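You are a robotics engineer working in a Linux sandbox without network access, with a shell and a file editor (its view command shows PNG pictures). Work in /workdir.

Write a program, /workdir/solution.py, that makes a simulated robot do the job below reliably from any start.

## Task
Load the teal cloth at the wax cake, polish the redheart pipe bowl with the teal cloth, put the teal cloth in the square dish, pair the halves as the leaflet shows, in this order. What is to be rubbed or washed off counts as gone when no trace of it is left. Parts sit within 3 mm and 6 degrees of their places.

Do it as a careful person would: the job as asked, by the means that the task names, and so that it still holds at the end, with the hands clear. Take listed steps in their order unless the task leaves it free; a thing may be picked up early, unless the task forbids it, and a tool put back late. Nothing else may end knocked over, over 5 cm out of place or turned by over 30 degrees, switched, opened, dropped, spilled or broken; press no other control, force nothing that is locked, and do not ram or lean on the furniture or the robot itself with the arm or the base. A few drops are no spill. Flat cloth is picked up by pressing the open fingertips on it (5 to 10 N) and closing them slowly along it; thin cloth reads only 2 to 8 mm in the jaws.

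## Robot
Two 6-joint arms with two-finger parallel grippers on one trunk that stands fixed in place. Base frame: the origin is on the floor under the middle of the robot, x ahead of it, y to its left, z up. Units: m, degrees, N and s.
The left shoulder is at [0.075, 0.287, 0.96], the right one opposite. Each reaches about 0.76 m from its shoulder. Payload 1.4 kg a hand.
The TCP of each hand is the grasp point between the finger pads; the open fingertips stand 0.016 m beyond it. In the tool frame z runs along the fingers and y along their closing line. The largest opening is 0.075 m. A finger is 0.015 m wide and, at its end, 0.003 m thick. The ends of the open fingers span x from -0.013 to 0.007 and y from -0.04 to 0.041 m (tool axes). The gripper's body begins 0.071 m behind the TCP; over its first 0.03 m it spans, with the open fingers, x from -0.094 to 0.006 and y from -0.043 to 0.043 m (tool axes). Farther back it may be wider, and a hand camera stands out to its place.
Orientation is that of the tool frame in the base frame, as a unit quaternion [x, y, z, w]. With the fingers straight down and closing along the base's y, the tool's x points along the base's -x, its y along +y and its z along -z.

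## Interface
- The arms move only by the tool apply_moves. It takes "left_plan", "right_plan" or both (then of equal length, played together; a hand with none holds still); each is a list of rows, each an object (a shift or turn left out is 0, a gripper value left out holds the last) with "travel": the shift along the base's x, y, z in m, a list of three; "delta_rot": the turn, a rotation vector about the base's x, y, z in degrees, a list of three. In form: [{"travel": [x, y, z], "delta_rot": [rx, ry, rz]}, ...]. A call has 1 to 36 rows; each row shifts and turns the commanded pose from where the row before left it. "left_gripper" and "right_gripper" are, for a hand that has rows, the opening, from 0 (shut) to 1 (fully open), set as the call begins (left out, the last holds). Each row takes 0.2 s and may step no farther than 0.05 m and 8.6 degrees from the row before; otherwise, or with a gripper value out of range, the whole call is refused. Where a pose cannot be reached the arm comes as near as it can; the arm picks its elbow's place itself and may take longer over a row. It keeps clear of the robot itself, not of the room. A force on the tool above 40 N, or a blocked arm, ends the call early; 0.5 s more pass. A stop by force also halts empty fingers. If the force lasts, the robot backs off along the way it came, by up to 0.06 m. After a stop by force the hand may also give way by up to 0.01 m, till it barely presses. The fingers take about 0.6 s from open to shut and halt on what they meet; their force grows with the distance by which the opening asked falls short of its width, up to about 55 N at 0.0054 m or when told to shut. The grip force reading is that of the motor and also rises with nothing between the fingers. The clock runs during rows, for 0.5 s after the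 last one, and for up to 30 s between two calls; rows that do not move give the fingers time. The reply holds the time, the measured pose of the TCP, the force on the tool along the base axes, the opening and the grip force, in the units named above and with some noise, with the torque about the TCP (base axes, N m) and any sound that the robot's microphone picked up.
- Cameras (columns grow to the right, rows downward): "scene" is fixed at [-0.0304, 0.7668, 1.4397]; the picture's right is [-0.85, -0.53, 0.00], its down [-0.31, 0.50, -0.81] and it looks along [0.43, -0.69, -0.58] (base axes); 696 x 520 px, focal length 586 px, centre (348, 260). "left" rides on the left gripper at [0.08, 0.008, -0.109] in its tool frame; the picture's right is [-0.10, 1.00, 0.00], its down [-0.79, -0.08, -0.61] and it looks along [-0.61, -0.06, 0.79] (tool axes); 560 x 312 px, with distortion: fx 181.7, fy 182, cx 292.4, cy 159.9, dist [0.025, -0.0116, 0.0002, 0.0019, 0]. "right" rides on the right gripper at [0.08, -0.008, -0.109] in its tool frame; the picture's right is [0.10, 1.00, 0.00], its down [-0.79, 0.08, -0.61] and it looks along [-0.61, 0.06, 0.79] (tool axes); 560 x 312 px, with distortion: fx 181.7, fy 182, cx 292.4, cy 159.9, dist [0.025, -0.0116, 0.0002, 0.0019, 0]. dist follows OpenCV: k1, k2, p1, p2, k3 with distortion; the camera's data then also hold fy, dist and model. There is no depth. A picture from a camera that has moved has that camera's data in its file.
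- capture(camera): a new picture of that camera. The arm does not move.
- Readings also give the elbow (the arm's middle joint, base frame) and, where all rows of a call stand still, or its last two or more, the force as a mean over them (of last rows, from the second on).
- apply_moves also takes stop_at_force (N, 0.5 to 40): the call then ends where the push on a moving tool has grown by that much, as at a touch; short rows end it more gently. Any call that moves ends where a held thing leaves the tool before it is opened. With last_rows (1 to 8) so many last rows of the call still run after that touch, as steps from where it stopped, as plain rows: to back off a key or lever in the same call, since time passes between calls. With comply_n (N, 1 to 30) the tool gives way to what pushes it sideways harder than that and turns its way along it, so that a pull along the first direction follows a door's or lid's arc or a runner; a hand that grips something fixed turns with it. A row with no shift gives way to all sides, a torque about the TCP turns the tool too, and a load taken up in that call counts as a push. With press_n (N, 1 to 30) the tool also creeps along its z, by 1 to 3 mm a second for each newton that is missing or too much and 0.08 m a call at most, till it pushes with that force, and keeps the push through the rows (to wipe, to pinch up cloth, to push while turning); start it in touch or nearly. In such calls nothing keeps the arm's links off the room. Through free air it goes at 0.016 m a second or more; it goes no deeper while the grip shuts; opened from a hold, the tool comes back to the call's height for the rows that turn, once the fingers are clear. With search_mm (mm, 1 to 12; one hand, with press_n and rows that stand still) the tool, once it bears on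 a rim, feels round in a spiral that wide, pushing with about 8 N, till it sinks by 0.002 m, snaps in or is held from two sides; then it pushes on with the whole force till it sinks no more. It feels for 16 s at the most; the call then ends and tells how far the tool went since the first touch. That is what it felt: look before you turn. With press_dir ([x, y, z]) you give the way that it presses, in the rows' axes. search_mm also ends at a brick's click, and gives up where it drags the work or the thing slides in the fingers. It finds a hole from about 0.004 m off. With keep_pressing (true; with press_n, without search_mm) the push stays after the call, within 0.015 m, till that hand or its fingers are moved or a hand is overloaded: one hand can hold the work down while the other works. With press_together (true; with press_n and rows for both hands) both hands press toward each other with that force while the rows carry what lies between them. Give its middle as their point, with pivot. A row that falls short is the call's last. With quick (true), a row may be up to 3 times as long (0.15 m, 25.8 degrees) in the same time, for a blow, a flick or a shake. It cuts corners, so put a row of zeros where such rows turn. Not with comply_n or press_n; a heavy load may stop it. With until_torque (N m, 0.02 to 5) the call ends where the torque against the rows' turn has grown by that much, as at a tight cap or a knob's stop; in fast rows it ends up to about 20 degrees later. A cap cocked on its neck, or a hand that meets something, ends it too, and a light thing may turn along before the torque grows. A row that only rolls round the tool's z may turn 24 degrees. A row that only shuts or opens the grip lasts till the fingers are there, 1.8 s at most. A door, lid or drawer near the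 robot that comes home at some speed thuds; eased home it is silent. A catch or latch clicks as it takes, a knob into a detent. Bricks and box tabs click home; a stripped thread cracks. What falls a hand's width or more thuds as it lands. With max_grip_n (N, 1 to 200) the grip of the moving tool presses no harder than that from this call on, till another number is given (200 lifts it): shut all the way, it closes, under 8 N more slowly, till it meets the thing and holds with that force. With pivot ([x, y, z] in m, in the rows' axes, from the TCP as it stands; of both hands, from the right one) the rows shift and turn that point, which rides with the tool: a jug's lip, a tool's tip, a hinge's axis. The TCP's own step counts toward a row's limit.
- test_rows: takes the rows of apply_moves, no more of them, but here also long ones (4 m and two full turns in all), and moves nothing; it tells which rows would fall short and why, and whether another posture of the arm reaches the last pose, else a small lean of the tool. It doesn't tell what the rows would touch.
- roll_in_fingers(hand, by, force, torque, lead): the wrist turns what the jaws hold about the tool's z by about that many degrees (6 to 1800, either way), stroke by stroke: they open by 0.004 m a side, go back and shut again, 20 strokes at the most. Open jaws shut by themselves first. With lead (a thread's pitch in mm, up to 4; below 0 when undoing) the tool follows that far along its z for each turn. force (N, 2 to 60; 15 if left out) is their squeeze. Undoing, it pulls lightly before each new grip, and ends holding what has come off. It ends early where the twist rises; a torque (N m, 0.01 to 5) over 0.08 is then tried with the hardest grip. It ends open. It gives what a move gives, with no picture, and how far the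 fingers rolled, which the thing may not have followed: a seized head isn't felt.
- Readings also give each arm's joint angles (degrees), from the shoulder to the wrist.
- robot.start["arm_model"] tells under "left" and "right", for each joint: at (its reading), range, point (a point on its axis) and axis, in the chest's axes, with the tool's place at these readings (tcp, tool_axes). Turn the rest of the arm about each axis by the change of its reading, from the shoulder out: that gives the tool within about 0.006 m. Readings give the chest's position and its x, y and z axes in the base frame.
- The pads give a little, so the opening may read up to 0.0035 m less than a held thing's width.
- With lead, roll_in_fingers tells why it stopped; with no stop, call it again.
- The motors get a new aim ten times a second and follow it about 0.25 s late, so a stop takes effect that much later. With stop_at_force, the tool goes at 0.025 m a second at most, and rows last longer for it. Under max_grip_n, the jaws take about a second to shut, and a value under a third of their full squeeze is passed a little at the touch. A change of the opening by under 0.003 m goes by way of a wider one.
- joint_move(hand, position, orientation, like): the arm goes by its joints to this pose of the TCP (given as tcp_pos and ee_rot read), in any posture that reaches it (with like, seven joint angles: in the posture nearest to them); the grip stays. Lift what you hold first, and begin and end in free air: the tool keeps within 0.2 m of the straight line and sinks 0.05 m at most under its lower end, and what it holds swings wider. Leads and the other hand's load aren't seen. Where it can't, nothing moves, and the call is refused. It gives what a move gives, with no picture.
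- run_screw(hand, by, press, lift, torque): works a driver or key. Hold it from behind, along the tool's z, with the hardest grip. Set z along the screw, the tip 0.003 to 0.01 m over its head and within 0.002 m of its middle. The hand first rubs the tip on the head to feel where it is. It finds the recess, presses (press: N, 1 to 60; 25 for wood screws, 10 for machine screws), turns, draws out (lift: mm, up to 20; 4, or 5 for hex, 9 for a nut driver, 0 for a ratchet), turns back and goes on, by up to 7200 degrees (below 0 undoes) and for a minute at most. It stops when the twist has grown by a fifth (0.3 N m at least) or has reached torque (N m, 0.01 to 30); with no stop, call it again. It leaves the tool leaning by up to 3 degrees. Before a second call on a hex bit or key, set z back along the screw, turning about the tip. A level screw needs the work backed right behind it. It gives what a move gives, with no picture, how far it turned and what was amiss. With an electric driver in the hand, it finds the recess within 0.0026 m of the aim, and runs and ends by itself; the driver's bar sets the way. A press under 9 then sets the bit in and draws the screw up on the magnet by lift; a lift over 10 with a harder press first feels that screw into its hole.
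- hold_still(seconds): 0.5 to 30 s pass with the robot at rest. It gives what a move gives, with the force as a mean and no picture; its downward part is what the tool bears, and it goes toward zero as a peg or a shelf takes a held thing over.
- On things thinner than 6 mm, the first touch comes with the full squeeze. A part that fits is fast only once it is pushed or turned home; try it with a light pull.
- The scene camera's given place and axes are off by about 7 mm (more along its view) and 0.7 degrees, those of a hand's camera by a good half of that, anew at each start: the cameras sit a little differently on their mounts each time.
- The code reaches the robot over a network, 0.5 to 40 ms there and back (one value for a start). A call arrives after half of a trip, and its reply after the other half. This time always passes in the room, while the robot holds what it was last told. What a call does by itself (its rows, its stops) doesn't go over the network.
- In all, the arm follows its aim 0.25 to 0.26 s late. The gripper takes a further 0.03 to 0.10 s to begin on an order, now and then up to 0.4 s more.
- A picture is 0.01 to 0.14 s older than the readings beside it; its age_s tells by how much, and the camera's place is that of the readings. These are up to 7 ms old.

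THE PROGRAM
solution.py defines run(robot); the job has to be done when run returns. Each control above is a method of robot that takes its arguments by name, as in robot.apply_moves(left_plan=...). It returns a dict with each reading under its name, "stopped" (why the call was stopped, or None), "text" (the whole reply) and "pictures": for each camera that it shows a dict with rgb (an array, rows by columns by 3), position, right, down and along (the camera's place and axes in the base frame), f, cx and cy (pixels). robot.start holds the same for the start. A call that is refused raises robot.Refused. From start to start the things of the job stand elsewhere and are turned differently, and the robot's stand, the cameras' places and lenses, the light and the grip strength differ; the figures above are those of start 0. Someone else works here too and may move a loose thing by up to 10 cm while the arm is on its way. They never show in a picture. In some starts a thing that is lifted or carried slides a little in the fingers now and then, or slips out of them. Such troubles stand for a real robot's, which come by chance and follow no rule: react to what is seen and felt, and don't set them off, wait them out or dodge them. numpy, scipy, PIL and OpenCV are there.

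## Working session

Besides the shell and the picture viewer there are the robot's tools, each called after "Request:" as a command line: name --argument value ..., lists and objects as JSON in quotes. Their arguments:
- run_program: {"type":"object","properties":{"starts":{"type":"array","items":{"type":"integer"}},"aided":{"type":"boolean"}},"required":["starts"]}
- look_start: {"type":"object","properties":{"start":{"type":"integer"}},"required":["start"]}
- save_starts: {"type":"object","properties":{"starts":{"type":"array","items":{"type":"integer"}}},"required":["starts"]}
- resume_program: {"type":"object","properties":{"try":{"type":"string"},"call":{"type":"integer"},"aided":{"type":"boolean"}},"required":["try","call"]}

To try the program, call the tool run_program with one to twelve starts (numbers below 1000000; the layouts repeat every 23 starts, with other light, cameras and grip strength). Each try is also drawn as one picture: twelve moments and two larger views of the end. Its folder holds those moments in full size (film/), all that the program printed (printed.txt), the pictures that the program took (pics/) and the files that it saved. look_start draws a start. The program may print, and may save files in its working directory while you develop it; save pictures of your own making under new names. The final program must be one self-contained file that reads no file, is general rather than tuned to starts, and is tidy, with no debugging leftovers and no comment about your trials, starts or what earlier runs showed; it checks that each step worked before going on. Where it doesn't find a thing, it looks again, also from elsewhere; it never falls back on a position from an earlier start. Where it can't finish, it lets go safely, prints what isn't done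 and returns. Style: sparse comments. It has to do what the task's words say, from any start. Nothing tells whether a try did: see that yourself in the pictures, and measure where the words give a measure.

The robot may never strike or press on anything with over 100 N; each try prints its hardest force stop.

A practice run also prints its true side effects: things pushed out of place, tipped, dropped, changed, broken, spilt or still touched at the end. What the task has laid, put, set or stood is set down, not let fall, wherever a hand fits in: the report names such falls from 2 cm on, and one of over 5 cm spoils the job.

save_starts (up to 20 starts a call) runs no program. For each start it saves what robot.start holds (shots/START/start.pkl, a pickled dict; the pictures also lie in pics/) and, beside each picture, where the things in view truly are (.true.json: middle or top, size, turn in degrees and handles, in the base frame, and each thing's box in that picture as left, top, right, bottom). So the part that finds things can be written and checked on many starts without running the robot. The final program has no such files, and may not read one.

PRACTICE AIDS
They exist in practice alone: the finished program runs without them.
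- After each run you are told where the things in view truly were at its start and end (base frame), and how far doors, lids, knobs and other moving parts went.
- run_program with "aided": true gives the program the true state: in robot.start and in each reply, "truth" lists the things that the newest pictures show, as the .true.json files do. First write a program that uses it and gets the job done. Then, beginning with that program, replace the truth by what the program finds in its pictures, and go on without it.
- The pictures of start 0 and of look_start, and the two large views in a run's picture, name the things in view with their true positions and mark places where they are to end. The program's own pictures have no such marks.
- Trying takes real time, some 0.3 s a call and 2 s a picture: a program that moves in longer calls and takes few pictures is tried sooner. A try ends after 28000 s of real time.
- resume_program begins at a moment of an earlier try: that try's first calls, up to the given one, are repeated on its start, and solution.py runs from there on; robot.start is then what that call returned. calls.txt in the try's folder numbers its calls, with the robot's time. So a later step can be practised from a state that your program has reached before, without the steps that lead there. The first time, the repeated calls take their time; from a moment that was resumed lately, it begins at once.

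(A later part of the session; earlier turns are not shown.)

```bash
cd /workdir && cat src/e_world.py
```

```text
from d_arms import *

FLAT = spread((1, 1, 0.02), (0.02, 0.02, 0.8))
PARTS = [f'{wood} {kind}' for kind in ('bowl', 'stem') for wood in WOODS]


def describe(name):
    words = name.split()
    return SHAPES[words[-1]], WOODS.get(words[0], 'yellow')


def likeness(view, body, blockers=()):
    """Shares of the body's outline that are in view, that have its colour, and of its surroundings that do not."""
    if view.depth(body.middle) < 0.04:
        return 0., 0., 0.
    pieces, others = body.pieces(), [b for b in blockers if b is not body]
    uv = view.project(np.vstack(pieces))
    if any(b.shape is SHAPES['rack'] and off_rack(b, body) == 0 for b in others):
        pieces = [np.maximum(P, (-9, -9, TABLE + RACK_TOP)) for P in pieces]
    nearer = [p for b in others if b.shape is not SHAPES['rack'] and b.middle[2] > body.middle[2] - 0.012
              and view.depth(b.middle) < view.depth(body.middle) for p in b.pieces()]
    alike = [p for b in others if b.material == body.material for p in b.pieces()]
    shown = ~view.hidden & ~view.cover(nearer, 1)
    whole = cv2.erode(view.cover(pieces[:1]).astype(np.uint8), np.ones((2, 2))) > 0
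    inside, around = whole & shown, view.cover(pieces, 4) & ~view.cover(pieces + alike, 1) & shown
    if inside.sum() < 12:
        return 0., 0., 0.
    image = view.maps[body.material]
    return (inside.sum() / whole.sum() * view.shows(uv, -1, False).mean(), image[inside].mean(),
            1 - image[around].sum() / (around.sum() + 10))


def off_rack(rack, body):
    return norm(np.maximum(np.abs(apply(inv(rack.T), body.middle)[:2] + (0.005, 0)) - (0.042, 0.165), 0))


def merit(view, body, blockers=(), expected=False):
    """From 0 to 1, how surely the picture shows the body as fitted. Where it was expected, good edges are enough."""
    shown, fill, apart = likeness(view, body, blockers)
    colour = max(ramp(fill, 0.25, 0.8) * ramp(apart, 0.2, 0.85), expected * 0.85 * ramp(body.support, 0.5, 0.72))
    return body.support * colour * ramp(shown, 0.15, 0.6) * (body.seen > 12)


def vantage(view, body):
    """How fit a view is to judge a thing: near enough, and not too flat."""
    sight = view.T[:3, 3] - body.middle
    return ramp(norm(sight), 0.68, 0.3) * ramp(sight[2] / norm(sight), 0.1, 0.36) * (view.depth(body.middle) > 0.04)


def snugness(view, part, rack):
    """How well a held part fits by its cross edges, which alone move when it slides in the fingers."""
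    X, target, normal, _, trust = match(view, part, (), 1.8)
    across = np.abs(normal[:, 1]) > 0.7
    if across.sum() < 5:
        return 0.
    _, fill, apart = likeness(view, part, [rack])
    miss = pulls(view, part, X, target, normal)[1]
    return (trust / (1 + (miss / 1.1) ** 4))[across].mean() * (1 + ramp(fill, 0.4, 0.85)) * (1 + ramp(apart, 0.5, 0.9)) / 4


def slide(view, body, image, reach):
    """Shifts a body over the table to where its outline covers most of its colour, and gives that score."""
    uv = view.project(apply(body.T, body.shape.points))
    low = np.floor(uv.min(0)).astype(int) - 3
    size = np.ceil(uv.max(0)).astype(int) + 4 - low
    if size.max() > 220:
        return -1.
    inside = np.zeros(size[::-1], np.uint8)
    cv2.fillConvexPoly(inside, cv2.convexHull(np.rint((uv - low) * 16).astype(np.int32)), 255, cv2.LINE_AA, 4)
    inside = cv2.erode(inside, np.ones((2, 2)), anchor=(0, 0)).astype(np.float32) / 255
    template = 1.5 * inside - 0.5 * cv2.dilate(inside, np.ones((5, 5)))
    patch = cv2.warpAffine(image, np.float32([[1, 0, reach - low[0]], [0, 1, reach - low[1]]]), tuple((size + 2 * reach).tolist()))
    _, score, _, at = cv2.minMaxLoc(cv2.matchTemplate(patch, template, cv2.TM_CCORR))
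    middle = body.middle
    body.T = shift(*(view.on_level(view.project(middle) + np.array(at) - reach, middle[2]) - middle)) @ body.T
    return score


def locate(view, name, seed, blockers, taken, rest=np.eye(4)):
    """The best fit of a thing that lies near a pixel, turned any way. Pixels that are taken tell nothing."""
    shape, material = describe(name)
    image = np.where(taken, -0.05, view.maps[material] - 0.45).astype(np.float32)
    middle = apply(rest, shape.middle)
    at = view.on_level(seed, TABLE + middle[2])
    reach = int(np.clip(0.014 * view.f[0] / max(view.depth(at), 0.05), 4, 22))
    bodies = [Body(shape, on_table(*at[:2], yaw) @ shift(*-middle[:2]) @ rest, 36 * FLAT, material) for yaw in range(0, 360, 10)]
    scores = np.array([slide(view, b, image, reach) for b in bodies])
    peaks = np.flatnonzero((scores >= np.roll(scores, 1)) & (scores >= np.roll(scores, -1)) & (scores > 0.6 * scores.max()))
    peaks = peaks[np.argsort(-scores[peaks])[:3]]
    best = None
    for k in sorted(set(peaks) | set((peaks[:2] + 18) % 36)):
        body = bodies[k]
        slide(view, body, image, 3)
        fit(view, [body], None, blockers, (3, 2, 1.6))
        body.merit = merit(view, body, blockers) * (ramp(likeness(view, body, blockers)[2], 0.6, 0.85) if name == 'wax' else 1)
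        if best is None or body.merit > best.merit:
            best = body
    return best


def find_rack(view, sway):
    """The rack is a long strip of wood with a rail along its far side."""
    shape, first = SHAPES['rack'], view.T
    image = np.pad(cv2.GaussianBlur(np.where(view.hidden, 0.4, view.maps['wood']).astype(np.float32), (0, 0), 2), 1)
    weight = np.repeat([1., -1.], [len(shape.probes), len(shape.around)])
    grid = np.stack(np.meshgrid(np.arange(0.4, 0.78, 0.012), np.arange(-0.35, 0.42, 0.012), np.arange(-24, 25, 4)), -1).reshape(-1, 3)
    scores = []
    for some in np.array_split(grid, 20):
        uv = view.project(apply(on_table(*some.T), np.vstack([shape.probes, shape.around])))
        u, v = np.moveaxis(np.clip(np.rint(uv) + 1, 0, view.size + 1).astype(int), -1, 0)
        scores.append(image[v, u] @ weight)
    fits = []
    for place in grid[np.argsort(-np.concatenate(scores))[:8]]:
        view.T, rack = first, Body(shape, on_table(*place), 900 * FLAT, 'wood')
        fit(view, [rack], sway, (), (6, 4, 3, 2, 1.6))
        rack.merit = rack.support * ramp(rack.seen, 60, 200) * ramp(likeness(view, rack)[1], 0.2, 0.55)
        fits.append(rack)
    view.T = first
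    return max(fits, key=lambda b: b.merit)


class Things(dict):
    def __missing__(self, name):
        raise Trouble(f'the {name} is lost from sight')


class World:
    """What is known about the things on the table, kept up to date from the hand cameras."""
    CELLS = np.stack(np.meshgrid(np.arange(0.15, 0.9, 0.01), np.arange(-0.6, 0.75, 0.01), TABLE), -1).reshape(-1, 3)

    def __init__(self, robot):
        self.robot, self.calibration, self.arms = robot, Calibration(), []
        self.arms += [Arm(robot, name, self.calibration, self.arms) for name in SIDE]
        self.left, self.right = self.arms
        self.rack = Body(SHAPES['rack'], on_table(0.6, 0.05), material='wood')
        self.things, self.last_seen, self.fallen = Things(), {}, set()
        self.bare, self.covered = np.zeros((2, len(self.CELLS)))

    def other(self, arm):
        return self.right if arm is self.left else self.left

    def bodies(self):
        return [self.rack] + list(self.things.values())

    def platform(self):
        """A box round the robot's own platform."""
        return self.calibration.base(self.calibration.x) @ shift(z=0.82), np.array([0.19, 0.5, 0.12])

    def picture(self, arm):
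        return View(self.robot.capture(camera=arm.name)['pictures'][arm.name])

    def find_mount(self, arm):
        """Finds the camera's place on the hand from the outline of the open fingers."""
        view = self.picture(arm)
        edges = hand_outline(arm.gap, arm.side)
        on = np.vstack([edges[:, 0] + s * (edges[:, 1] - edges[:, 0]) for s in (0.1, 0.3, 0.5, 0.7, 0.9)])
        out = np.tile(edges[:, 2], (5, 1)) * 0.0015
        dark = ramp(np.log(view.rgb.max(2) + 6), 4.7, 4.1)
        hand = Body(Shape([], [[a, b, (1, 0, 0), (1, 0, 0)] for a, b, _ in edges]), np.eye(4))
        for seed in range(4):
            view.T = arm.mount
            home_in(view, [(dark, np.vstack([on - out, on + out]), np.repeat([1., -1.], len(on)))], spread(4.5, 0.2), seed)
            fit(view, [hand], spread(5, 0.25), (), (4, 3, 2, 2), [arm.mount])
            if hand.support > 0.8:
                arm.mount = view.T
                return True
        return False

    def hide_arm(self, view, arm):
        links = np.array(chain(arm.side, arm.q)[1])
        balls = [(*(a + s * (b - a)), 0.05) for a, b in zip(links, links[1:]) for s in np.linspace(0, 1, 7)]
        hand = hand_balls(arm.gap, arm.side)
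        balls = np.vstack([balls, np.column_stack([apply(arm.T, hand[:, :3]), hand[:, 3] + 0.006])])
        corners = np.vstack([ring(1.1, 8), ring(1.1, 8)[:, [0, 2, 1]], ring(1.1, 8)[:, [2, 0, 1]]])
        view.hidden |= view.cover([b[:3] + b[3] * corners for b in balls if view.depth(b[:3]) > b[3] + 0.02])

    def overview(self, picture):
        """The rack as the scene camera shows it past the arms."""
        view = View(picture)
        for arm in self.arms:
            self.hide_arm(view, arm)
        view.read_colours()
        return find_rack(view, spread(7, 0.6))

    def look(self, arm, focus=()):
        """Takes a picture, and corrects the hand's pose and the things by it. Those in focus may have moved."""
        view = self.picture(arm)
        self.calibration.advance(arm.side, arm.q)
        expected, sway, _ = self.calibration.expect(arm.side, arm.q, arm.mount)
        view.T = expected
        view.hidden = view.cover([apply(arm.T, piece) for piece in hand_pieces(arm.gap)], 2)
        self.hide_arm(view, self.other(arm))
        view.read_colours()
        view.hidden |= cv2.dilate((view.maps['teal'] > 0.6).astype(np.uint8), np.ones((3, 3))) > 0
        if arm.held and arm.held.shape.solids:
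            if arm.held.name in focus:
                self.check_held(view, arm)
            view.hidden |= view.cover(arm.held.moved(arm.T @ arm.held.T).pieces(), 3)
        view.fresh = set()
        doubt = np.sqrt(np.trace(sway[:3, :3])) / 0.2 * view.f[0] + np.radians(np.sqrt(np.trace(sway[3:, 3:]))) * view.f[0]
        best = (0., expected, {}, None)
        for attempt in range(8 if doubt > 14 else 3):
            view.T = expected
            if doubt > 7 or attempt:
                self.align(view, sway * 1.5 + spread(2, 0.5), attempt)
            best = max(best, self.fit_all(view, expected, sway, focus), key=lambda fitted: fitted[0] + 0.03 * (fitted is best))
            if best[0] > 0.78 or attempt and best[0] > 0.7:
                break
        view.score, view.T, fits, cov = best
        if view.score > (0.65 if doubt > 10 else 0.4):
            self.calibration.learn(arm.side, arm.q, arm.mount, view.T, cov)
        else:
            view.T, fits = expected, {}
        view.rack = fits.pop('rack', None) is not None
        view.sure = doubt < 14 or view.rack
        if view.sure:
            self.review(view, fits, focus)
        snap(self, view, arm)  # dev
        return view

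    def in_view(self, view, body):
        P = apply(body.T, body.shape.probes)
        return (view.shows(view.project(P)) & (view.depth(P) > 0.04)).mean()

    def align(self, view, cov, seed):
        shape = self.rack.shape
        probes = [(view.maps['wood'], apply(self.rack.T, np.vstack([shape.probes, shape.around])),
                   np.repeat([1., -1.], [len(shape.probes), len(shape.around)]))]
        probes += [(view.maps[b.material], apply(b.T, b.shape.probes), np.full(len(b.shape.probes), 0.5))
                   for b in self.things.values() if b.shape.solids and self.in_view(view, b) > 0.5]
        home_in(view, probes, cov, seed)

    def fit_all(self, view, expected, sway, focus):
        """Fits the camera and the things in view, and again without those that disagree."""
        start, known = view.T, dict(self.things, rack=self.rack)
        weights = {n: len(edge_points(view, b, known.values())[0]) for n, b in known.items()
                   if b.shape.solids and self.in_view(view, b) > (0.1 if n == 'rack' else 0.25)}
        weights = {n: w if n == 'rack' else min(w, 110) * known[n].trust * (1 + (n in focus)) * ramp(view.depth(known[n].middle), 0.035, 0.1)
                   for n, w in weights.items() if w > (60 if n == 'rack' else 20)}
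        names = list(weights)
        for _ in range(3):
            view.T = start
            fits = {n: self.rack.moved() if n == 'rack' else self.things[n].moved(cov=self.looseness(n, n in focus)) for n in names}
            blockers = [b for n, b in [('rack', self.rack), *self.things.items()] if n not in fits] + list(fits.values())
            cov = fit(view, list(fits.values()), sway, blockers, (4, 2.5, 1.8), [expected])
            for n, b in fits.items():
                b.merit = b.support * (b.seen > 60) if n == 'rack' else merit(view, b, blockers, True)
            agree = [n for n, b in fits.items() if b.merit > (0.6 if n == 'rack' else 0.45)]
            if agree == names:
                break
            names = agree
        surprise = between(expected, view.T) @ inv(sway) @ between(expected, view.T)
        score = sum(weights[n] * fits[n].support for n in names) / (sum(weights.values()) + 1e-6) * ramp(surprise, 150, 50)
        return score, view.T, {n: fits[n] for n in names}, cov

    def looseness(self, name, doubted):
        body = self.things[name]
        if off_rack(self.rack, body) == 0:
            return spread(1.5, 2) if doubted else spread(0.3, 0.5)
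        return body.cov + FLAT * (16 if doubted else 1.5)

    def review(self, view, fits, focus):
        """Keeps what fitted, and searches the picture for things that are unknown or have gone from their place."""
        for name, body in list(self.things.items()):
            if name in fits:
                fits[name].trust = max(body.trust, fits[name].merit * vantage(view, body))
                self.things[name] = fits[name]
                view.fresh.add(name)
            elif body.shape.solids and vantage(view, body) > 0.5:
                shown, fill, _ = likeness(view, body, self.bodies())
                if shown > 0.6:
                    body.trust *= 0.3 if fill < 0.4 else 0.8
        held = [a.held.name for a in self.arms if a.held]
        doubted = {n for n in focus if n not in fits or fits[n].merit < 0.75}
        doubted |= {n for n in ['wax'] + PARTS if n not in self.things or self.things[n].trust < 0.65}
        for material in WOODS.values():
            kinds = [n for n in ['wax'] + PARTS if describe(n)[1] == material and n not in held and n not in self.fallen]
            if doubted & set(kinds):
                self.search(view, material, kinds, doubted)
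        if 'cloth' not in held:
            self.find_cloth(view)
        if 'dish' in doubted or 'dish' not in self.things or self.things['dish'].trust < 0.65:
            self.find_dish(view)
        self.note_bare(view)
        self.last_seen.update({name: self.things[name].middle for name in view.fresh & set(self.things)})

    def blobs(self, view, material, taken):
        """Patches of a material on the table or the rack that nothing explains, each with its size against a bowl's."""
        mask = cv2.morphologyEx(((view.maps[material] > 0.5) & ~taken).astype(np.uint8), cv2.MORPH_OPEN, np.ones((3, 3)))
        count, labels, stats, centres = cv2.connectedComponentsWithStats(mask)
        on_rack = view.cover(self.rack.pieces())
        for k in range(1, count):
            blob = (labels == k).astype(np.uint8)
            at = view.on_level(centres[k], TABLE + 0.013 + RACK_TOP * on_rack[blob > 0].mean())
            usual = Body(SHAPES['bowl'], shift(*at - 0.013 * UP) @ pose(rz(45)))
            if stats[k, 4] > 25 and 0.17 < at[0] < 0.88 and -0.58 < at[1] < 0.62 and vantage(view, usual) > 0.2:
                around = (cv2.dilate(blob, np.ones((11, 11))) > cv2.dilate(blob, np.ones((5, 5)))) & ~taken
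                if around.sum() > 10 and np.maximum(view.maps['table'], on_rack)[around].mean() > 0.4:
                    yield at, stats[k, 4] / max(view.cover(usual.pieces()).sum(), 1)

    def search(self, view, material, kinds, doubted):
        sure = [self.rack] + [b for n, b in self.things.items() if n not in doubted and b.trust > 0.5]
        taken = [view.hidden | view.cover([p for b in sure for p in b.pieces()], grow) for grow in (2, 0)]
        for at, size in self.blobs(view, material, taken[0]):
            found = {n: locate(view, n, view.project(at), sure, taken[1]) for n in kinds if (1.2 < size < 5 if n == 'wax' else 0.2 < size < 1.9)}
            found = {n: b for n, b in found.items() if b and b.merit > 0.5 and off_rack(self.rack, b) > 0.005}
            if not found:
                continue
            name = max(found, key=lambda n: found[n].merit + 0.05 * (n in doubted))
            body = found[name]
            body.trust = body.merit * vantage(view, body)
            rivals = {n: b for n, b in self.things.items() if n == name or b.shape.solids and norm((b.middle - body.middle)[:2]) < 0.024}
            if all(body.merit > b.merit + 0.03 if n in view.fresh else body.trust > b.trust for n, b in rivals.items()):
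                for n in rivals:
                    del self.things[n]
                self.things[name] = body
                view.fresh = view.fresh - set(rivals) | {name}

    def lookalikes(self, view, name):
        """The pixels that are hidden, or show something else of a part's colour."""
        material = describe(name)[1]
        pieces = [p for n, b in self.things.items() if n != name and b.trust > 0.3 and b.material == material for p in b.pieces()]
        return view.hidden | view.cover(pieces + [apply(self.rack.T, LABEL)] * (material == 'pale'), 2)

    def strays(self, view, name):
        """Where the picture shows wood of a fallen part's kind that nothing else explains, the likeliest place first."""
        places = [at for at, size in self.blobs(view, describe(name)[1], self.lookalikes(view, name)) if 0.2 < size < 1.9]
        return sorted(places, key=lambda at: norm(at - self.last_seen[name]))

    def recognise(self, name, at, views):
        """A fallen part may lie on any side, on the rack or propped up; each way is tried against all the pictures."""
        others, kind = [self.rack] + [b for n, b in self.things.items() if n != name], name.split()[1]
        (shape, material), rng = describe(name), np.random.default_rng(0)

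        def refined(T, cov, reaches):
            body = Body(shape, T, cov, material)
            for view in views:
                body.cov = body.cov + 0.05 * cov
                fit(view, [body], None, others, reaches)
            fits = [body.moved(cov=0.5 * FLAT) for view in views]
            for view, b in zip(views, fits):
                fit(view, [b], None, others, (1.8,))
            body.merit = np.average([merit(v, b, others) for v, b in zip(views, fits)], None, [likeness(v, body, others)[0] + 0.01 for v in views])
            body.merit -= 30 * max(TABLE - 0.002 - apply(body.T, shape.corners)[:, 2].min(), 0)
            return body

        rests = [shift(z=max(at[2] - TABLE - 0.013, 0)) @ rest for rest in RESTS[kind]]
        firsts = [locate(view, name, view.project(at), others, self.lookalikes(view, name), rest) for view in views for rest in rests]
        bodies = [refined(body.T, spread(3, 5), (3, 2, 1.6)) for body in firsts if body]
        for keep in (8, 6, 4, 3, 2):
            bodies = sorted(bodies, key=lambda b: -b.merit)[:keep]
            for k in list(range(len(bodies))) * 3:
                T = nudged(bodies[k].T @ shift(*shape.middle), rng.normal(0, np.repeat([0.001, 12], 3))) @ shift(*-shape.middle)
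                bodies[k] = max(bodies[k], refined(T, spread(4, 10), (4, 2.5, 1.8)), key=lambda b: b.merit)
        best = max(bodies, key=lambda b: b.merit + 0.02 * upright(b.T), default=None)
        trace('recognise', name, *([best.merit, best.middle * 1e3, best.T[2, :3], yaw_of(best.T)] if best else []), true(name))  # dev
        if best and best.merit > 0.52:
            best.trust, best.cov, flat = best.merit, spread(1, 1.5), settled(kind, best.T)
            if abs(apply(flat, shape.middle)[2] - best.middle[2]) < 0.0065 and norm(between(flat, best.T)[3:]) < 9:
                best.T, best.cov = flat, FLAT
                self.fallen -= {name} if upright(flat) else set()
            self.things[name], self.last_seen[name] = best, best.middle

    def from_above(self, view, image, height, step=0.002):
        """The picture laid flat on a level, and the place of each of its cells."""
        P = np.stack(np.meshgrid(np.arange(0.13, 0.72, step), np.arange(-0.56, 0.45, step), TABLE + height), -1)[:, :, 0]
        uv = view.project(P)
        shown = view.shows(uv) & (view.depth(P) > 0.04) & (norm(P - view.T[:3, 3]) < 0.5)
        return view.sample(image, uv), shown, P

    def find_cloth(self, view):
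        known = self.things.get('cloth')
        if known:
            uv = view.project(apply(known.T, known.shape.probes))
            bare = view.shows(uv) & (view.depth(known.middle) > 0.05) & (view.sample(view.maps['table'], uv) > 0.5)
            known.trust *= 0.3 if bare.mean() > 0.6 else 1
        teal, shown, P = self.from_above(view, view.maps['teal'], 0.004)
        count, labels, stats, _ = cv2.connectedComponentsWithStats((teal > 0.5).astype(np.uint8))
        if count > 1 and 300 < stats[1:, 4].max() < 4000:
            blob = labels == 1 + stats[1:, 4].argmax()
            (x, y), size, angle = cv2.minAreaRect(P[blob][:, :2].astype(np.float32))
            edge = ndimage.binary_dilation(blob, iterations=9) & ~ndimage.binary_dilation(blob, iterations=5)
            cloth = Body(SHAPES['cloth'], on_table(x, y, angle + 90 * (size[0] > size[1])), material='teal')
            cloth.patch, cloth.trust = P[blob], shown[edge].mean() * ramp(norm(cloth.middle - view.T[:3, 3]), 0.7, 0.35)
            if known is None or cloth.trust > min(0.8, known.trust):
                self.things['cloth'] = cloth
                view.fresh.add('cloth')

    def find_dish(self, view):
        """The dish is a bright rim of known size: all four sides must stand out from the table."""
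        known = self.things.get('dish')
        if known and self.in_view(view, known) > 0.3:
            dish = known.moved(cov=16 * FLAT)
            fit(view, [dish], None, (), (4, 3, 2))
            if dish.support > 0.7 and dish.seen > 30 and known.trust > 0.6:
                dish.trust, self.things['dish'] = known.trust, dish
                view.fresh.add('dish')
                return
            known.trust *= 0.4 if dish.support < 0.35 and dish.seen > 40 else 1
        light, shown, P = self.from_above(view, np.ascontiguousarray(view.tint[..., 2]), 0.016)
        plain, _, _ = self.from_above(view, ramp(norm(view.tint[..., :2]), 0.2, 0.12), 0.016)
        teal, _, _ = self.from_above(view, view.maps['teal'], 0.016)
        plain = cv2.blur(np.maximum(plain * shown, cv2.dilate(teal, np.ones((5, 5)))), (35, 35))
        step = [cv2.GaussianBlur(cv2.Sobel(light, cv2.CV_32F, 1 - k, k) / 8, (0, 0), 1.) * shown for k in (0, 1)]
        best, place = 0., None
        for yaw in range(0, 180, 5):
            R, sides = rz(yaw)[:2, :2], []
            for out, half, span in (((1, 0), 31, 19), ((-1, 0), 31, 19), ((0, 1), 26, 24), ((0, -1), 26, 24)):
                n = R @ out
                kernel = np.zeros((81, 81), np.float32)
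                ends = [tuple(np.rint(40 + n * half + s * span * np.array([-n[1], n[0]])).astype(int).tolist()) for s in (1, -1)]
                cv2.line(kernel, *ends, 1.)
                fall = np.clip(-(step[0] * np.float32(n[0]) + step[1] * np.float32(n[1])), -0.06, 0.06)
                sides.append(cv2.dilate(cv2.filter2D(fall, -1, kernel / kernel.sum()), np.ones((3, 3))))
            score = (np.min(sides, 0) + np.mean(sides, 0)) / 0.12 * ramp(plain, 0.6, 0.85)
            if score.max() > best:
                best, place = score.max(), on_table(*P.reshape(-1, 3)[score.argmax(), :2], yaw)
        if best > 0.35:
            dish = Body(SHAPES['dish'], place, 16 * FLAT)
            fit(view, [dish], None, (), (3, 2))
            dish.merit = dish.trust = dish.support * ramp(best, 0.2, 0.6)
            if dish.trust > 0.4 and (known is None or dish.trust > min(known.trust, 0.6)):
                self.things['dish'] = dish
                view.fresh.add('dish')

    def note_bare(self, view):
        """Counts, for each patch of the table, the pictures that show it bare and those that show something unknown."""
        uv = view.project(self.CELLS)
        u, v = np.clip(np.rint(uv), 0, view.size - 1).astype(int).T
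        known = view.cover([p for b in self.bodies() for p in b.pieces()], 3)
        shown = view.shows(uv) & ~known[v, u] & (view.depth(self.CELLS) > 0.04) & (norm(self.CELLS - view.T[:3, 3]) < 0.55)
        table = view.maps['table'][v, u] > 0.3
        self.bare += shown & table
        self.covered += shown & ~table

    def is_bare(self, view, point):
        """Whether the table round a point is still bare; what has come to lie there is noted."""
        uv = view.project(self.CELLS)
        taken = view.shows(uv) & (view.sample(view.maps['table'], uv) < 0.3) & (norm((self.CELLS - point)[:, :2]) < 0.036)
        self.covered[taken] = self.bare[taken] + 2
        return taken.sum() < 4

    def check_held(self, view, arm):
        """Keeps the part's pose in the fingers unless the picture clearly shows that it has slid; a turn needs stronger proof."""
        held, R = arm.held, block_diag(arm.T[:3, :3], arm.T[:3, :3])

        def refit(T, mm, deg, reaches):
            part = held.moved(T, R @ spread((mm, 0.3, mm), (0.5, deg, 0.5)) @ R.T)
            fit(view, [part], None, (), reaches)
            part.merit = snugness(view, part, self.rack)
            return part

        part = refit(arm.T @ held.T, 0.4, 0.4, (2, 1.6))
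        if part.merit < 0.6:
            ways = list(product((-3, 0, 3, 6, 9, 13, 18), (0, -10, 10, -22, 22)))
            ways += list(product((9, 13, 18, 23), (-32, 32, -42, 42))) if part.merit < 0.15 else []
            slid = [refit(shift(z=-drop / 1000) @ arm.T @ pose(ry(pitch)) @ held.T, 1.5, 2, (3, 2)) for drop, pitch in ways]
            turns = {b: norm(between(b.T, part.T)[3:]) for b in slid}
            slid = [b for b in slid if b.merit > max(1.5 * part.merit + 0.07, min(0.5 + 0.02 * turns[b], 0.77))]
            if slid:
                other = max(slid, key=lambda b: b.merit - 8 * norm(b.middle - part.middle) - 0.008 * turns[b])
                trace('SLID', between(held.T, inv(arm.T) @ other.T), part.merit, other.merit)  # dev
                held.T = inv(arm.T) @ other.T

    def home(self, name):
        wood, kind = name.split()
        return self.rack.T @ POCKETS[wood] @ (SEAT if kind == 'stem' else np.eye(4))

    def examine(self, view, name):
        """Fits a part that should be in the rack, lying flat on its seat or askew. Tells whether it is in its place."""
        home, others = self.home(name), [self.rack] + [b for n, b in self.things.items() if n != name]
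        R = block_diag(home[:3, :3], home[:3, :3])

        def refit(x, y, z, pitch, cov, doubt):
            part = Body(describe(name)[0], home @ pose(ry(pitch), np.array([x, y, z]) / 1000), R @ cov @ R.T, describe(name)[1])
            fit(view, [part], None, others, (3, 2, 1.6))
            part.merit = merit(view, part, others, True)
            return part.merit - doubt, part

        if 'stem' in name:
            flat, shifts = spread((2, 1.5, 0.25), (0.3, 0.3, 2.5)), ((-5, 0), (-10, 0), (0, 4), (0, -4))
            askew = [(x, y, z, pitch) for y in (-3, 0, 3) for x, z, pitch in ((3, 6, -8), (8, 7, -14), (14, 9, -15))]
        else:
            flat, shifts = spread((0.7, 0.7, 0.3), (0.4, 0.4, 1.2)), ()
            askew = [(x, y, z, pitch) for y in (-3, 0, 3) for x, z, pitch in ((-4, 3, 6), (-10, 3.5, 7), (0, 5, 0))]
        fits = [refit(0, 0, 0, 0, flat, 0)]
        if fits[0][0] < 0.8:
            fits += [refit(x, y, 0, 0, flat, 0.06) for x, y in shifts] + [refit(*a, spread(2, 4), 0.12) for a in askew]
        part = max(fits, key=lambda f: f[0])[1]
        off = between(np.eye(4), inv(home) @ part.T)
        trace('examine', name, off, part.merit, fits[0][0], true(name))  # dev
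        if part.merit < 0.5:
            return False
        part.trust, self.things[name] = max(part.merit, 0.7), part
        return norm(np.r_[min(off[0], off[0] / 3), 1.25 * off[1], off[2]]) < 0.0026 and norm(off[3:]) < 5
```

```bash
cd /workdir && cat src/g_hands.py
```

```text
from f_plan import *

GRIP = 40
WIGGLE = np.outer([0.6, 0.9, -1.2, -1.6, 1.6, 2., -1., 0.], np.eye(6)[4])
SURVEY = ((0.42, -25, 0.93, 32), (0.53, -28, 0.88, 35), (0.52, -8, 0.88, 35), (0.40, 15, 0.89, 15),
          (0.22, -8, 0.89, -16), (0.26, -5, 0.90, 5), (0.27, -55, 0.90, 5), (0.40, -50, 0.90, 20))


def polar(side, radius, outward, z, tilt):
    """A pose by its distance from the shoulder and its angle away from the robot's middle."""
    R = rz(side * outward)
    return pose(aim(side * outward, tilt), (0.06, 0.3 * side, z) + radius * R[:, 0])


def parked(side):
    return pose(aim(0, 10), (0.27, 0.38 * side, 0.93))


def hover(T):
    return shift(*(0.055 * UP - 0.03 * T[:3, 2] * (1, 1, 0))) @ T


class Hands(World):
    """Looking, picking up and setting down."""

    def park(self, arm):
        if norm(arm.T[:3, 3] - parked(arm.side)[:3, 3]) > 0.05:
            arm.travel(parked(arm.side))

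    def move(self, arm, T, height=CRUISE, **options):
        """Sends one hand somewhere, with the other out of its way."""
        if not self.other(arm).steadying:
            self.park(self.other(arm))
        arm.travel(T, height, **options)

    def begin(self):
        """Finds the rack, which anchors everything else, and looks over the table with both hands."""
        racks = [self.overview(self.robot.start['pictures']['scene'])]
        for arm in self.arms:
            arm.jump(ik(arm.side, parked(arm.side)))
        for outward in (45, 15, -30):
            if max(rack.merit for rack in racks) < 0.7:
                for arm in self.arms:
                    arm.travel(polar(arm.side, 0.22, outward, 0.95, 10))
                racks.append(self.overview(self.robot.capture(camera='scene')['pictures']['scene']))
        for arm in self.arms:
            if max(rack.merit for rack in racks) < 0.5:
                self.move(arm, polar(arm.side, *SURVEY[0]))
                racks.append(self.overview(self.robot.capture(camera=arm.name)['pictures'][arm.name]))
        rack = max(racks, key=lambda rack: rack.merit)
        trace('rack', rack.T[:3, 3] * 1e3, [round(r.merit, 2) for r in racks])  # dev
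        if rack.merit < 0.45:
            raise Trouble('the rack was not found')
        self.rack = rack.moved(cov=spread(0.01, 0.01))
        for arm in self.arms:
            mounted = False
            for place in SURVEY:
                self.move(arm, polar(arm.side, *place))
                mounted = mounted or self.find_mount(arm)
                self.look(arm)

    def viewpoint(self, arm, point, veer=0):
        """A pose from which the hand's camera sees a point of the table just below the fingers."""
        azimuth = np.degrees(np.arctan2(point[1] - 0.3 * arm.side, point[0] - 0.06)) + veer
        tilts = np.r_[5:48:3, 2:-32:-3]
        R, height = aim(azimuth, tilts), (0.22 if arm.held else 0.18) + 0.0012 * np.maximum(5 - tilts, 0)
        eye = np.r_[point[:2], TABLE] + np.outer(height, UP) - np.outer(0.17 * np.tan(np.radians(tilts + 20)), rz(azimuth)[:, 0])
        poses = pose(R, eye - R @ arm.mount[:3, 3])
        balls = hand_balls(OPEN, arm.side)
        fine = (joint_room(arm.joints(poses)) > 8) & (box_distance(apply(poses, balls[:, :3]), *self.platform()) > balls[:, 3] + 0.015).all(-1)
        return poses[fine.argmax()] if fine.any() else None

    def look_at(self, point, focus, veer=0):
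        for arm in sorted(self.arms, key=lambda a: (a.held is not None, -a.side * point[1])):
            T = self.viewpoint(arm, point, veer)
            if T is not None and not arm.steadying:
                self.move(arm, T, opening=None if arm.held else OPEN)
                return self.look(arm, focus)

    def sight(self, arm, name):
        return name in self.look(arm, [name]).fresh

    def lose(self, name):
        if name in self.things:
            self.things[name].trust = min(self.things[name].trust, 0.2)
        raise Trouble(f'the {name} is not where it was')

    def knows(self, name):
        return name in self.things and self.things[name].trust > 0.5

    def find(self, name):
        """A thing whose place is unsure is looked for round where it last was, then all over the table."""
        near = zip([0, 0, *ring(0.09, 4)], (0, 35, 0, 0, 0, 0)) if name in self.last_seen else ()
        points = [(self.last_seen[name] + d, veer) for d, veer in near]
        points += [(np.array([x, y, TABLE]), 0) for y in (-0.2, -0.4, 0., 0.2, 0.4) for x in (0.25, 0.36, 0.52, 0.7)]
        for point, veer in points:
            if self.knows(name):
                break
            trace('seeking', name, point * 1e3)  # dev
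            view = self.look_at(point, [name], veer)
            for at in self.strays(view, name)[:2] if view and name in self.fallen else ():
                if not self.knows(name):
                    views = [self.look_at(at, (), veer) for veer in (-45, 0, 45)]
                    self.recognise(name, at, [v for v in views if v] or [view])
        if not self.knows(name):
            self.upset(name)
            raise Trouble(f'the {name} was not found')
        return self.things[name]

    def upset(self, name):
        """From now on it is in doubt on which side a part lies."""
        if name in PARTS:
            self.things.pop(name, None)
            self.last_seen.setdefault(name, self.rack.middle)
            self.fallen.add(name)

    def check_unmoved(self, name, planned):
        moved = between(planned, self.things[name].T)
        if norm(moved[:3]) > 0.012 or norm(moved[3:]) > 12:
            raise Trouble(f'the {name} has moved')

    def hover_over(self, arm, name, T):
        """Brings the hand over its pose T on a part, and makes sure that the part is still there."""
        planned = self.things[name].T
        self.move(arm, hover(planned @ T), opening=OPEN)
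        if not self.sight(arm, name):
            self.lose(name)
        self.check_unmoved(name, planned)
        return planned

    def reach_for(self, arm, name, grasp):
        """Brings the open fingers round a part in steps, with a look after each."""
        planned, roomy = self.hover_over(arm, name, grasp.T), grasp.gap >= PICK_GAP
        arm.mishaps.append(self.things[name].T @ grasp.T)
        for height in (0.028, 0.) if roomy else (0.028, 0.014, 0.):
            arm.go(shift(z=height) @ self.things[name].T @ grasp.T, 0.012, opening=grasp.gap)
            for _ in range(3):
                seen = self.sight(arm, name)
                if not seen and height > 0.02 and self.things[name].trust < 0.4:
                    self.lose(name)
                self.check_unmoved(name, planned)
                goal = shift(z=height) @ self.things[name].T @ grasp.T
                trace('reach', height, seen, self.things[name].merit, arm.miss(goal, TIP))  # dev
                across = 2.2 if roomy else 0.9
                if arm.settle(goal, TIP, (across, across, 4 if height else 1.8), 2.5, 5) == 0 or roomy:
                    break
        if norm(arm.miss(goal, TIP)[:3]) > 0.005:
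            raise Trouble(f'the fingers did not get round the {name}')

    def take_hold(self, arm, name, grasp):
        self.reach_for(arm, name, grasp)
        arm.grip(0, GRIP)
        trace('shut', arm.gap * 1e3)  # dev
        if grasp.width == WIDTH and 0.005 < arm.gap - WIDTH < 0.01:
            arm.grip(arm.gap + 0.01)
            away = self.things[name].T[:3, :3] @ ((apply(grasp.T, TIP) - STUD[name.split()[1]]) * (1, 0, 1))
            away[2] = max(away[2], 0)
            clear = shift(*0.0045 * away / norm(away)) @ arm.T
            arm.go(clear, 0.003)
            arm.settle(clear, TIP, (1.5, 1.5, 1.8), 3, 2)
            arm.grip(0, GRIP)
            trace('shut again', arm.gap * 1e3, arm.miss(clear, TIP))  # dev
        if abs(arm.gap - grasp.width) > 0.003:
            raise Trouble(f'the grip on the {name} is not square')
        arm.mishaps.pop()

    def pick(self, arm, name, grasp):
        self.take_hold(arm, name, grasp)
        self.sight(arm, name)
        part = self.things.pop(name)
        if upright(part.T):
            self.fallen.discard(name)
        T = inv(arm.T) @ part.T
        trace('in hand', between(inv(grasp.T), T))  # dev
        T[:3, :3] = turn(np.degrees(np.cross(T[:3, :3] @ grasp.T[:3, 1], (0, 1, 0)))) @ T[:3, :3]
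        T[1, 3] -= apply(T, part.shape.middle)[1]
        arm.held = Body(part.shape, T, material=part.material)
        arm.held.name, arm.held.rest, arm.held.width = name, rest_of(name.split()[1], part.T), arm.gap

    def watch(self, arm, focus=()):
        """A look with something in the hand."""
        if not self.still_holds(arm):
            raise Trouble(f'the {arm.held.name} slipped out of the fingers')
        return self.look(arm, focus)

    def carry(self, arm, place):
        before = arm.held.T
        self.move(arm, place @ inv(before))
        view = self.watch(arm, [arm.held.name])
        if norm(between(before, arm.held.T)[3:]) > 15:
            raise Trouble(f'the {arm.held.name} has turned in the fingers')
        return view

    def bring(self, arm, place, step=0.01, **options):
        arm.go(place @ inv(arm.held.T), step, **options)
        self.watch(arm)

    def off(self, arm, place):
        """How the held part lies in the frame of its place."""
        return between(np.eye(4), inv(place) @ arm.T @ arm.held.T)

    def height_over(self, arm, place):
        return apply(inv(place) @ arm.T @ arm.held.T, arm.held.shape.corners)[:, 2].min()

    def release(self, arm, T, gap):
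        """Lets go of a part that rests at T, and lifts the hand off it."""
        held, arm.held = arm.held, None
        self.things[held.name] = part = held.moved(T, 4 * FLAT)
        self.last_seen[held.name] = part.middle
        part.trust = 0.8
        arm.relax(rest=4, opening=gap)
        arm.go(shift(z=0.03) @ arm.T, 0.012)
        return self.look(arm, [held.name])

    def put_down(self, arm, place, gap, wary=True):
        name = arm.held.name
        arm.mishaps.append(place @ inv(arm.held.T))
        view = self.carry(arm, shift(z=0.035) @ place)
        if not self.is_bare(view, apply(place, arm.held.shape.middle)) and wary:
            raise Trouble(f'the spot for the {name} is taken')
        self.bring(arm, shift(z=0.006) @ place)
        arm.mishaps.pop()
        for _ in range(2):
            height = self.height_over(arm, shift(z=TABLE))
            trace('down', self.off(arm, place), height * 1e3)  # dev
            if height < 0.0012:
                break
            arm.go(shift(z=-height - 0.002) @ arm.T, 0.004, touching=True)
            self.watch(arm)
        self.release(arm, settled(name.split()[1], arm.T @ arm.held.T), gap)
        if name in self.fallen:
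            self.upset(name)

    def line_up(self, arm, place, mm, slant=0.):
        """Holds the part at a place in the air, above all true to a line through it with this slant."""
        for _ in range(4):
            trace('over', self.off(arm, place), slant)  # dev
            goal = place @ shift(y=slant * np.clip(self.off(arm, place)[0], -0.003, 0.003))
            if arm.settle(goal @ inv(arm.held.T), arm.held.T[:3, 3], mm, (2, 2, 0.9), 2) == 0:
                return
            self.watch(arm)

    def steered(self, arm, place, mm, deg, joints):
        """Joint angles that bring the held part nearest to a place, by some joints only."""
        return arm.correction(arm.within_reach(place @ inv(arm.held.T)), arm.held.T[:3, 3], np.sqrt(np.diag(spread(mm, deg))), joints)

    def holding(self, arm, place):
        return arm.joints(arm.within_reach(place @ inv(arm.held.T)))

    def seat_bowl(self, arm, home, aside):
        """The bowl's low end dips into the pocket, slides along it to the rail, and then the high end drops in."""
        def at(x, z, dip, y=0.):
            return home @ pose(ry(dip), (x, y, z))

        self.carry(arm, at(-0.013, 0.035, DIP))
        self.bring(arm, at(-0.009, 0.014, DIP, aside), 0.007)
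        self.line_up(arm, at(-0.009, 0.012, DIP, aside), (3, 0.7, 2.5))
        down = [self.steered(arm, at(0, z, DIP, aside), (30, 0.3, 0.3), (3, 30, 0.7), [1, 4, 5]) for z in (0., -0.004)]
        arm.follow(np.vstack([np.linspace(arm.q, down[0], 6)[1:], np.linspace(*down, 8) + WIGGLE]), touching=True, rest=1)
        self.watch(arm)
        trace('dipped', self.off(arm, home), arm.force)  # dev
        if self.off(arm, home)[2] > 0.0068:
            return False, self.off(arm, home)[1]
        ahead = [self.holding(arm, at(*step)) for step in ((0.005, 0., DIP - 2), (0.003, -0.003, 0), (0., -0.006, 0))]
        path = [np.linspace(arm.q, ahead[0], 7)[1:], np.linspace(*ahead[:2], 3)[1:], np.linspace(*ahead[1:], 8) + WIGGLE / 2]
        arm.follow(np.vstack(path), touching=True, rest=1)
        self.watch(arm)
        trace('sunk', self.off(arm, home), arm.force)  # dev
        return apply(inv(home) @ arm.T @ arm.held.T, (-LENGTH / 2, 0, 0))[2] < 0.0035, self.off(arm, home)[1]

    def seat_stem(self, arm, home, aside):
        """The stem comes down on the bowl's slope and slides on it, straight away from the shoulder, till the rail holds it back.

        The arm is stiff in that direction alone, so the stem sets out as far to the side as the slide will take back.
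        """
        slant = np.tan(np.radians(self.holding(arm, home)[0] - yaw_of(home)))
        over = home @ shift(-0.006, aside - 0.006 * slant, 0.0045)
        self.carry(arm, home @ shift(-0.016, 0, 0.021))
        self.bring(arm, over @ shift(-0.002, -0.002 * slant, 0.0015), 0.007)
        self.line_up(arm, over, (2.8, 0.7, 2.2), slant)
        down = self.steered(arm, shift(z=-self.height_over(arm, home) - 0.002) @ arm.T @ arm.held.T, (99, 99, 0.3), 99, [1])
        arm.follow(np.linspace(arm.q, down, 5)[1:], touching=True, rest=1)
        self.watch(arm)
        trace('down', self.off(arm, home), self.height_over(arm, home) * 1e3, arm.force)  # dev
        for _ in range(3):
            beyond = max(self.off(arm, home)[0], 0) + 0.006
            ahead = self.steered(arm, home @ shift(beyond, 0, -0.001), (0.3, 99, 0.3), (99, 1, 99), [1, 2, 3])
            arm.follow(np.linspace(arm.q, ahead, 7)[1:], touching=True, rest=1)
            trace('force', arm.force)  # dev
            arm.relax(rest=1)
            self.watch(arm)
            (x, y, _, _, _, yaw), height = self.off(arm, home), self.height_over(arm, home)
            trace('pushed', self.off(arm, home), height * 1e3, arm.force)  # dev
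            if x < beyond - 0.003:
                # The rail and the bowl tell better than the camera how deep the stem lies in the fingers.
                arm.held.T = arm.held.T @ shift(-x, 0, -height)
                return x > -0.004 and abs(y) < 0.0014 and abs(yaw) < 3 and height < 0.004, y - slant * x
            if height > 0.0045:
                break
        # It rides on top of the rail, so it reaches farther ahead than it seemed to.
        arm.held.T = arm.held.T @ shift(0.005, 0, 0)
        return False, 0.

    def seat(self, arm, name):
        """Each new try aims off by half of what the last one strayed."""
        home, aside = self.home(name), 0.
        way_in, most = (self.seat_bowl, 0.001) if 'bowl' in name else (self.seat_stem, 0.0025)
        for _ in range(4):
            seated, strayed = way_in(arm, home, aside)
            if seated:
                break
            aside = np.clip(aside - 0.5 * strayed, -most, most)
        else:
            raise Trouble(f'the {name} does not go into its place')
        if not self.examine(self.release(arm, home, RACK_GAP), name):
            self.inspect(name)

    def inspect(self, name):
        """Looks at a part's place in the rack from several sides until it shows the part there."""
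        point = apply(self.home(name), describe(name)[0].middle)
        for veer in (0, 25, -25):
            view = self.look_at(point, [name], veer)
            if view and self.examine(view, name):
                return
        raise Trouble(f'the {name} is not in its place')

    def lies_at(self, name, place, within):
        """Whether a part lies at the place that belongs to another, or to itself."""
        return name in self.things and norm((self.things[name].middle - self.home(place)[:3, 3])[:2]) < within

    def pull(self, name, arm, nip, way):
        self.reach_for(arm, name, nip)
        arm.grip(0, 15)
        trace('nipped', arm.gap * 1e3)  # dev
        if arm.gap > 0.018:
            arm.mishaps.pop()
            arm.go(shift(*way + 0.003 * UP) @ arm.T, 0.006)
        arm.relax(rest=4, opening=nip.gap)

    def drag(self, name, arm, poke, way):
        planned = self.hover_over(arm, name, poke)
        for height in (0.02, 0.007):
            arm.go(shift(z=height) @ self.things[name].T @ poke, 0.01, opening=0, max_grip_n=GRIP)
            self.sight(arm, name)
            self.check_unmoved(name, planned)
            T = self.things[name].T @ poke
            arm.settle(shift(z=height) @ T, TIP, (2, 2, 3), 4)
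        T, pull = arm.within_reach(shift(z=-0.003) @ T), 1.5 * way / norm(way)
        path = [arm.lean(arm.joints(arm.within_reach(shift(z=z) @ T)), -push * UP, TIP) for z, push in ((0.005, 0), (0.002, 0), (0, 1), (0, 2), (0, 3))]
        path += [arm.lean(arm.joints(shift(*s * way) @ T), pull - 3 * UP, TIP) for s in np.linspace(0, 1, int(norm(way) / 0.005))]
        arm.follow(path, touching=True, rest=1)
        trace('dragged', arm.miss(shift(*way) @ T, TIP), arm.force)  # dev

    def draw_in(self, name):
        """Draws a part nearer: by its corners if the fingers get round them, else with the shut tips on top of it."""
        planner, kind, part = Planner(self, [name]), name.split()[1], self.things[name]
        pull = planner.pull(kind, part)
        arm, hold, way = pull or planner.drag(kind, part)
        trace('DRAG', name, bool(pull), arm.name, way * 1e3, apply(hold.T if pull else hold, TIP) * 1e3, [round(x) for x in arm.joints(part.T @ (hold.T if pull else hold))], true(name))  # dev
        (self.pull if pull else self.drag)(name, arm, hold, way)
        part = self.things[name]
        part.T, part.trust = shift(*way) @ part.T, 0.3
        self.last_seen[name] = part.middle
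        arm.go(hover(arm.T), 0.012)
        arm.grip(OPEN)
        self.sight(arm, name)

    def move_part(self, name, route, finish):
        """Follows a route leg by leg, planning anew each time the part lies on the table."""
        for _ in range(9):
            leg = route(self.find(name).T)
            trace('LEG', name, leg.arm.name, leg.last, leg.cost, 'tilt', np.degrees(np.arccos(-leg.grasp.T[2, 2])), 'gap', leg.grasp.gap * 1e3, leg.place[:2, 3] * 1e3, yaw_of(leg.place))  # dev
            if leg.cost > 45 and off_rack(self.rack, self.things[name]) > 0:
                self.draw_in(name)
                continue
            if not np.isfinite(leg.cost):
                raise Trouble(f'no hand can get at the {name}')
            self.pick(leg.arm, name, leg.grasp)
            if leg.last:
                return finish(leg)
            self.put_down(leg.arm, leg.place, leg.grasp.gap)
        raise Trouble(f'the {name} did not get to its place')

    def route_home(self, name, start):
        return Planner(self, [name, name.replace('stem', 'bowl')]).route_home(name.split()[1], start, self.home(name))

    def pair(self, name):
        if any(arm.held for arm in self.arms):
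            self.recover()
        self.move_part(name, lambda T: self.route_home(name, T), lambda leg: self.seat(leg.arm, name))
        trace('DONE', name, true(name))  # dev

    def recover(self):
        """Back to empty hands above the table; the cloth alone stays in its hand."""
        for arm in (self.right, self.left):
            held, arm.steadying = arm.held, False
            if held and not self.still_holds(arm):
                self.last_seen[held.name], arm.held = arm.T[:3, 3], None
                self.upset(held.name)
            if not arm.held and arm.lowest(arm.T) < 0.05 and arm.gap > 0.01:
                arm.relax(rest=3, opening=max(arm.gap + 0.008, RACK_GAP))
            arm.rise(CRUISE, 0.012)
        for arm in self.arms:
            if arm.held and arm.held.shape.solids:
                self.set_aside(arm)

    def still_holds(self, arm):
        return abs(arm.gap - arm.held.width) < 0.01 if arm.held.shape.solids else arm.gap > 0.0012

    def set_aside(self, arm):
        """Lays the part down as it lay before, or tipped where the hand cannot do that."""
        planner, held, tips = Planner(self), arm.held, np.array([0, 12, -12, 24, -24, 38, -38])
        rests = held.rest @ inv(held.T) @ pose(ry(tips)) @ held.T
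        rests[:, 2, 3] -= apply(rests, held.shape.corners)[..., 2].min(1)
        places, extra = planner.staging(rests)
        cost = planner.cost(arm, places @ inv(held.T), PICK_GAP) + extra + np.resize(np.abs(tips), len(places))
        if not np.isfinite(cost.min()):
            raise Trouble(f'there is no place to lay the {held.name}')
        self.put_down(arm, places[(cost + 10 * norm(places[:, :3, 3] - arm.T[:3, 3])).argmin()], arm.gap + 0.016, False)
```

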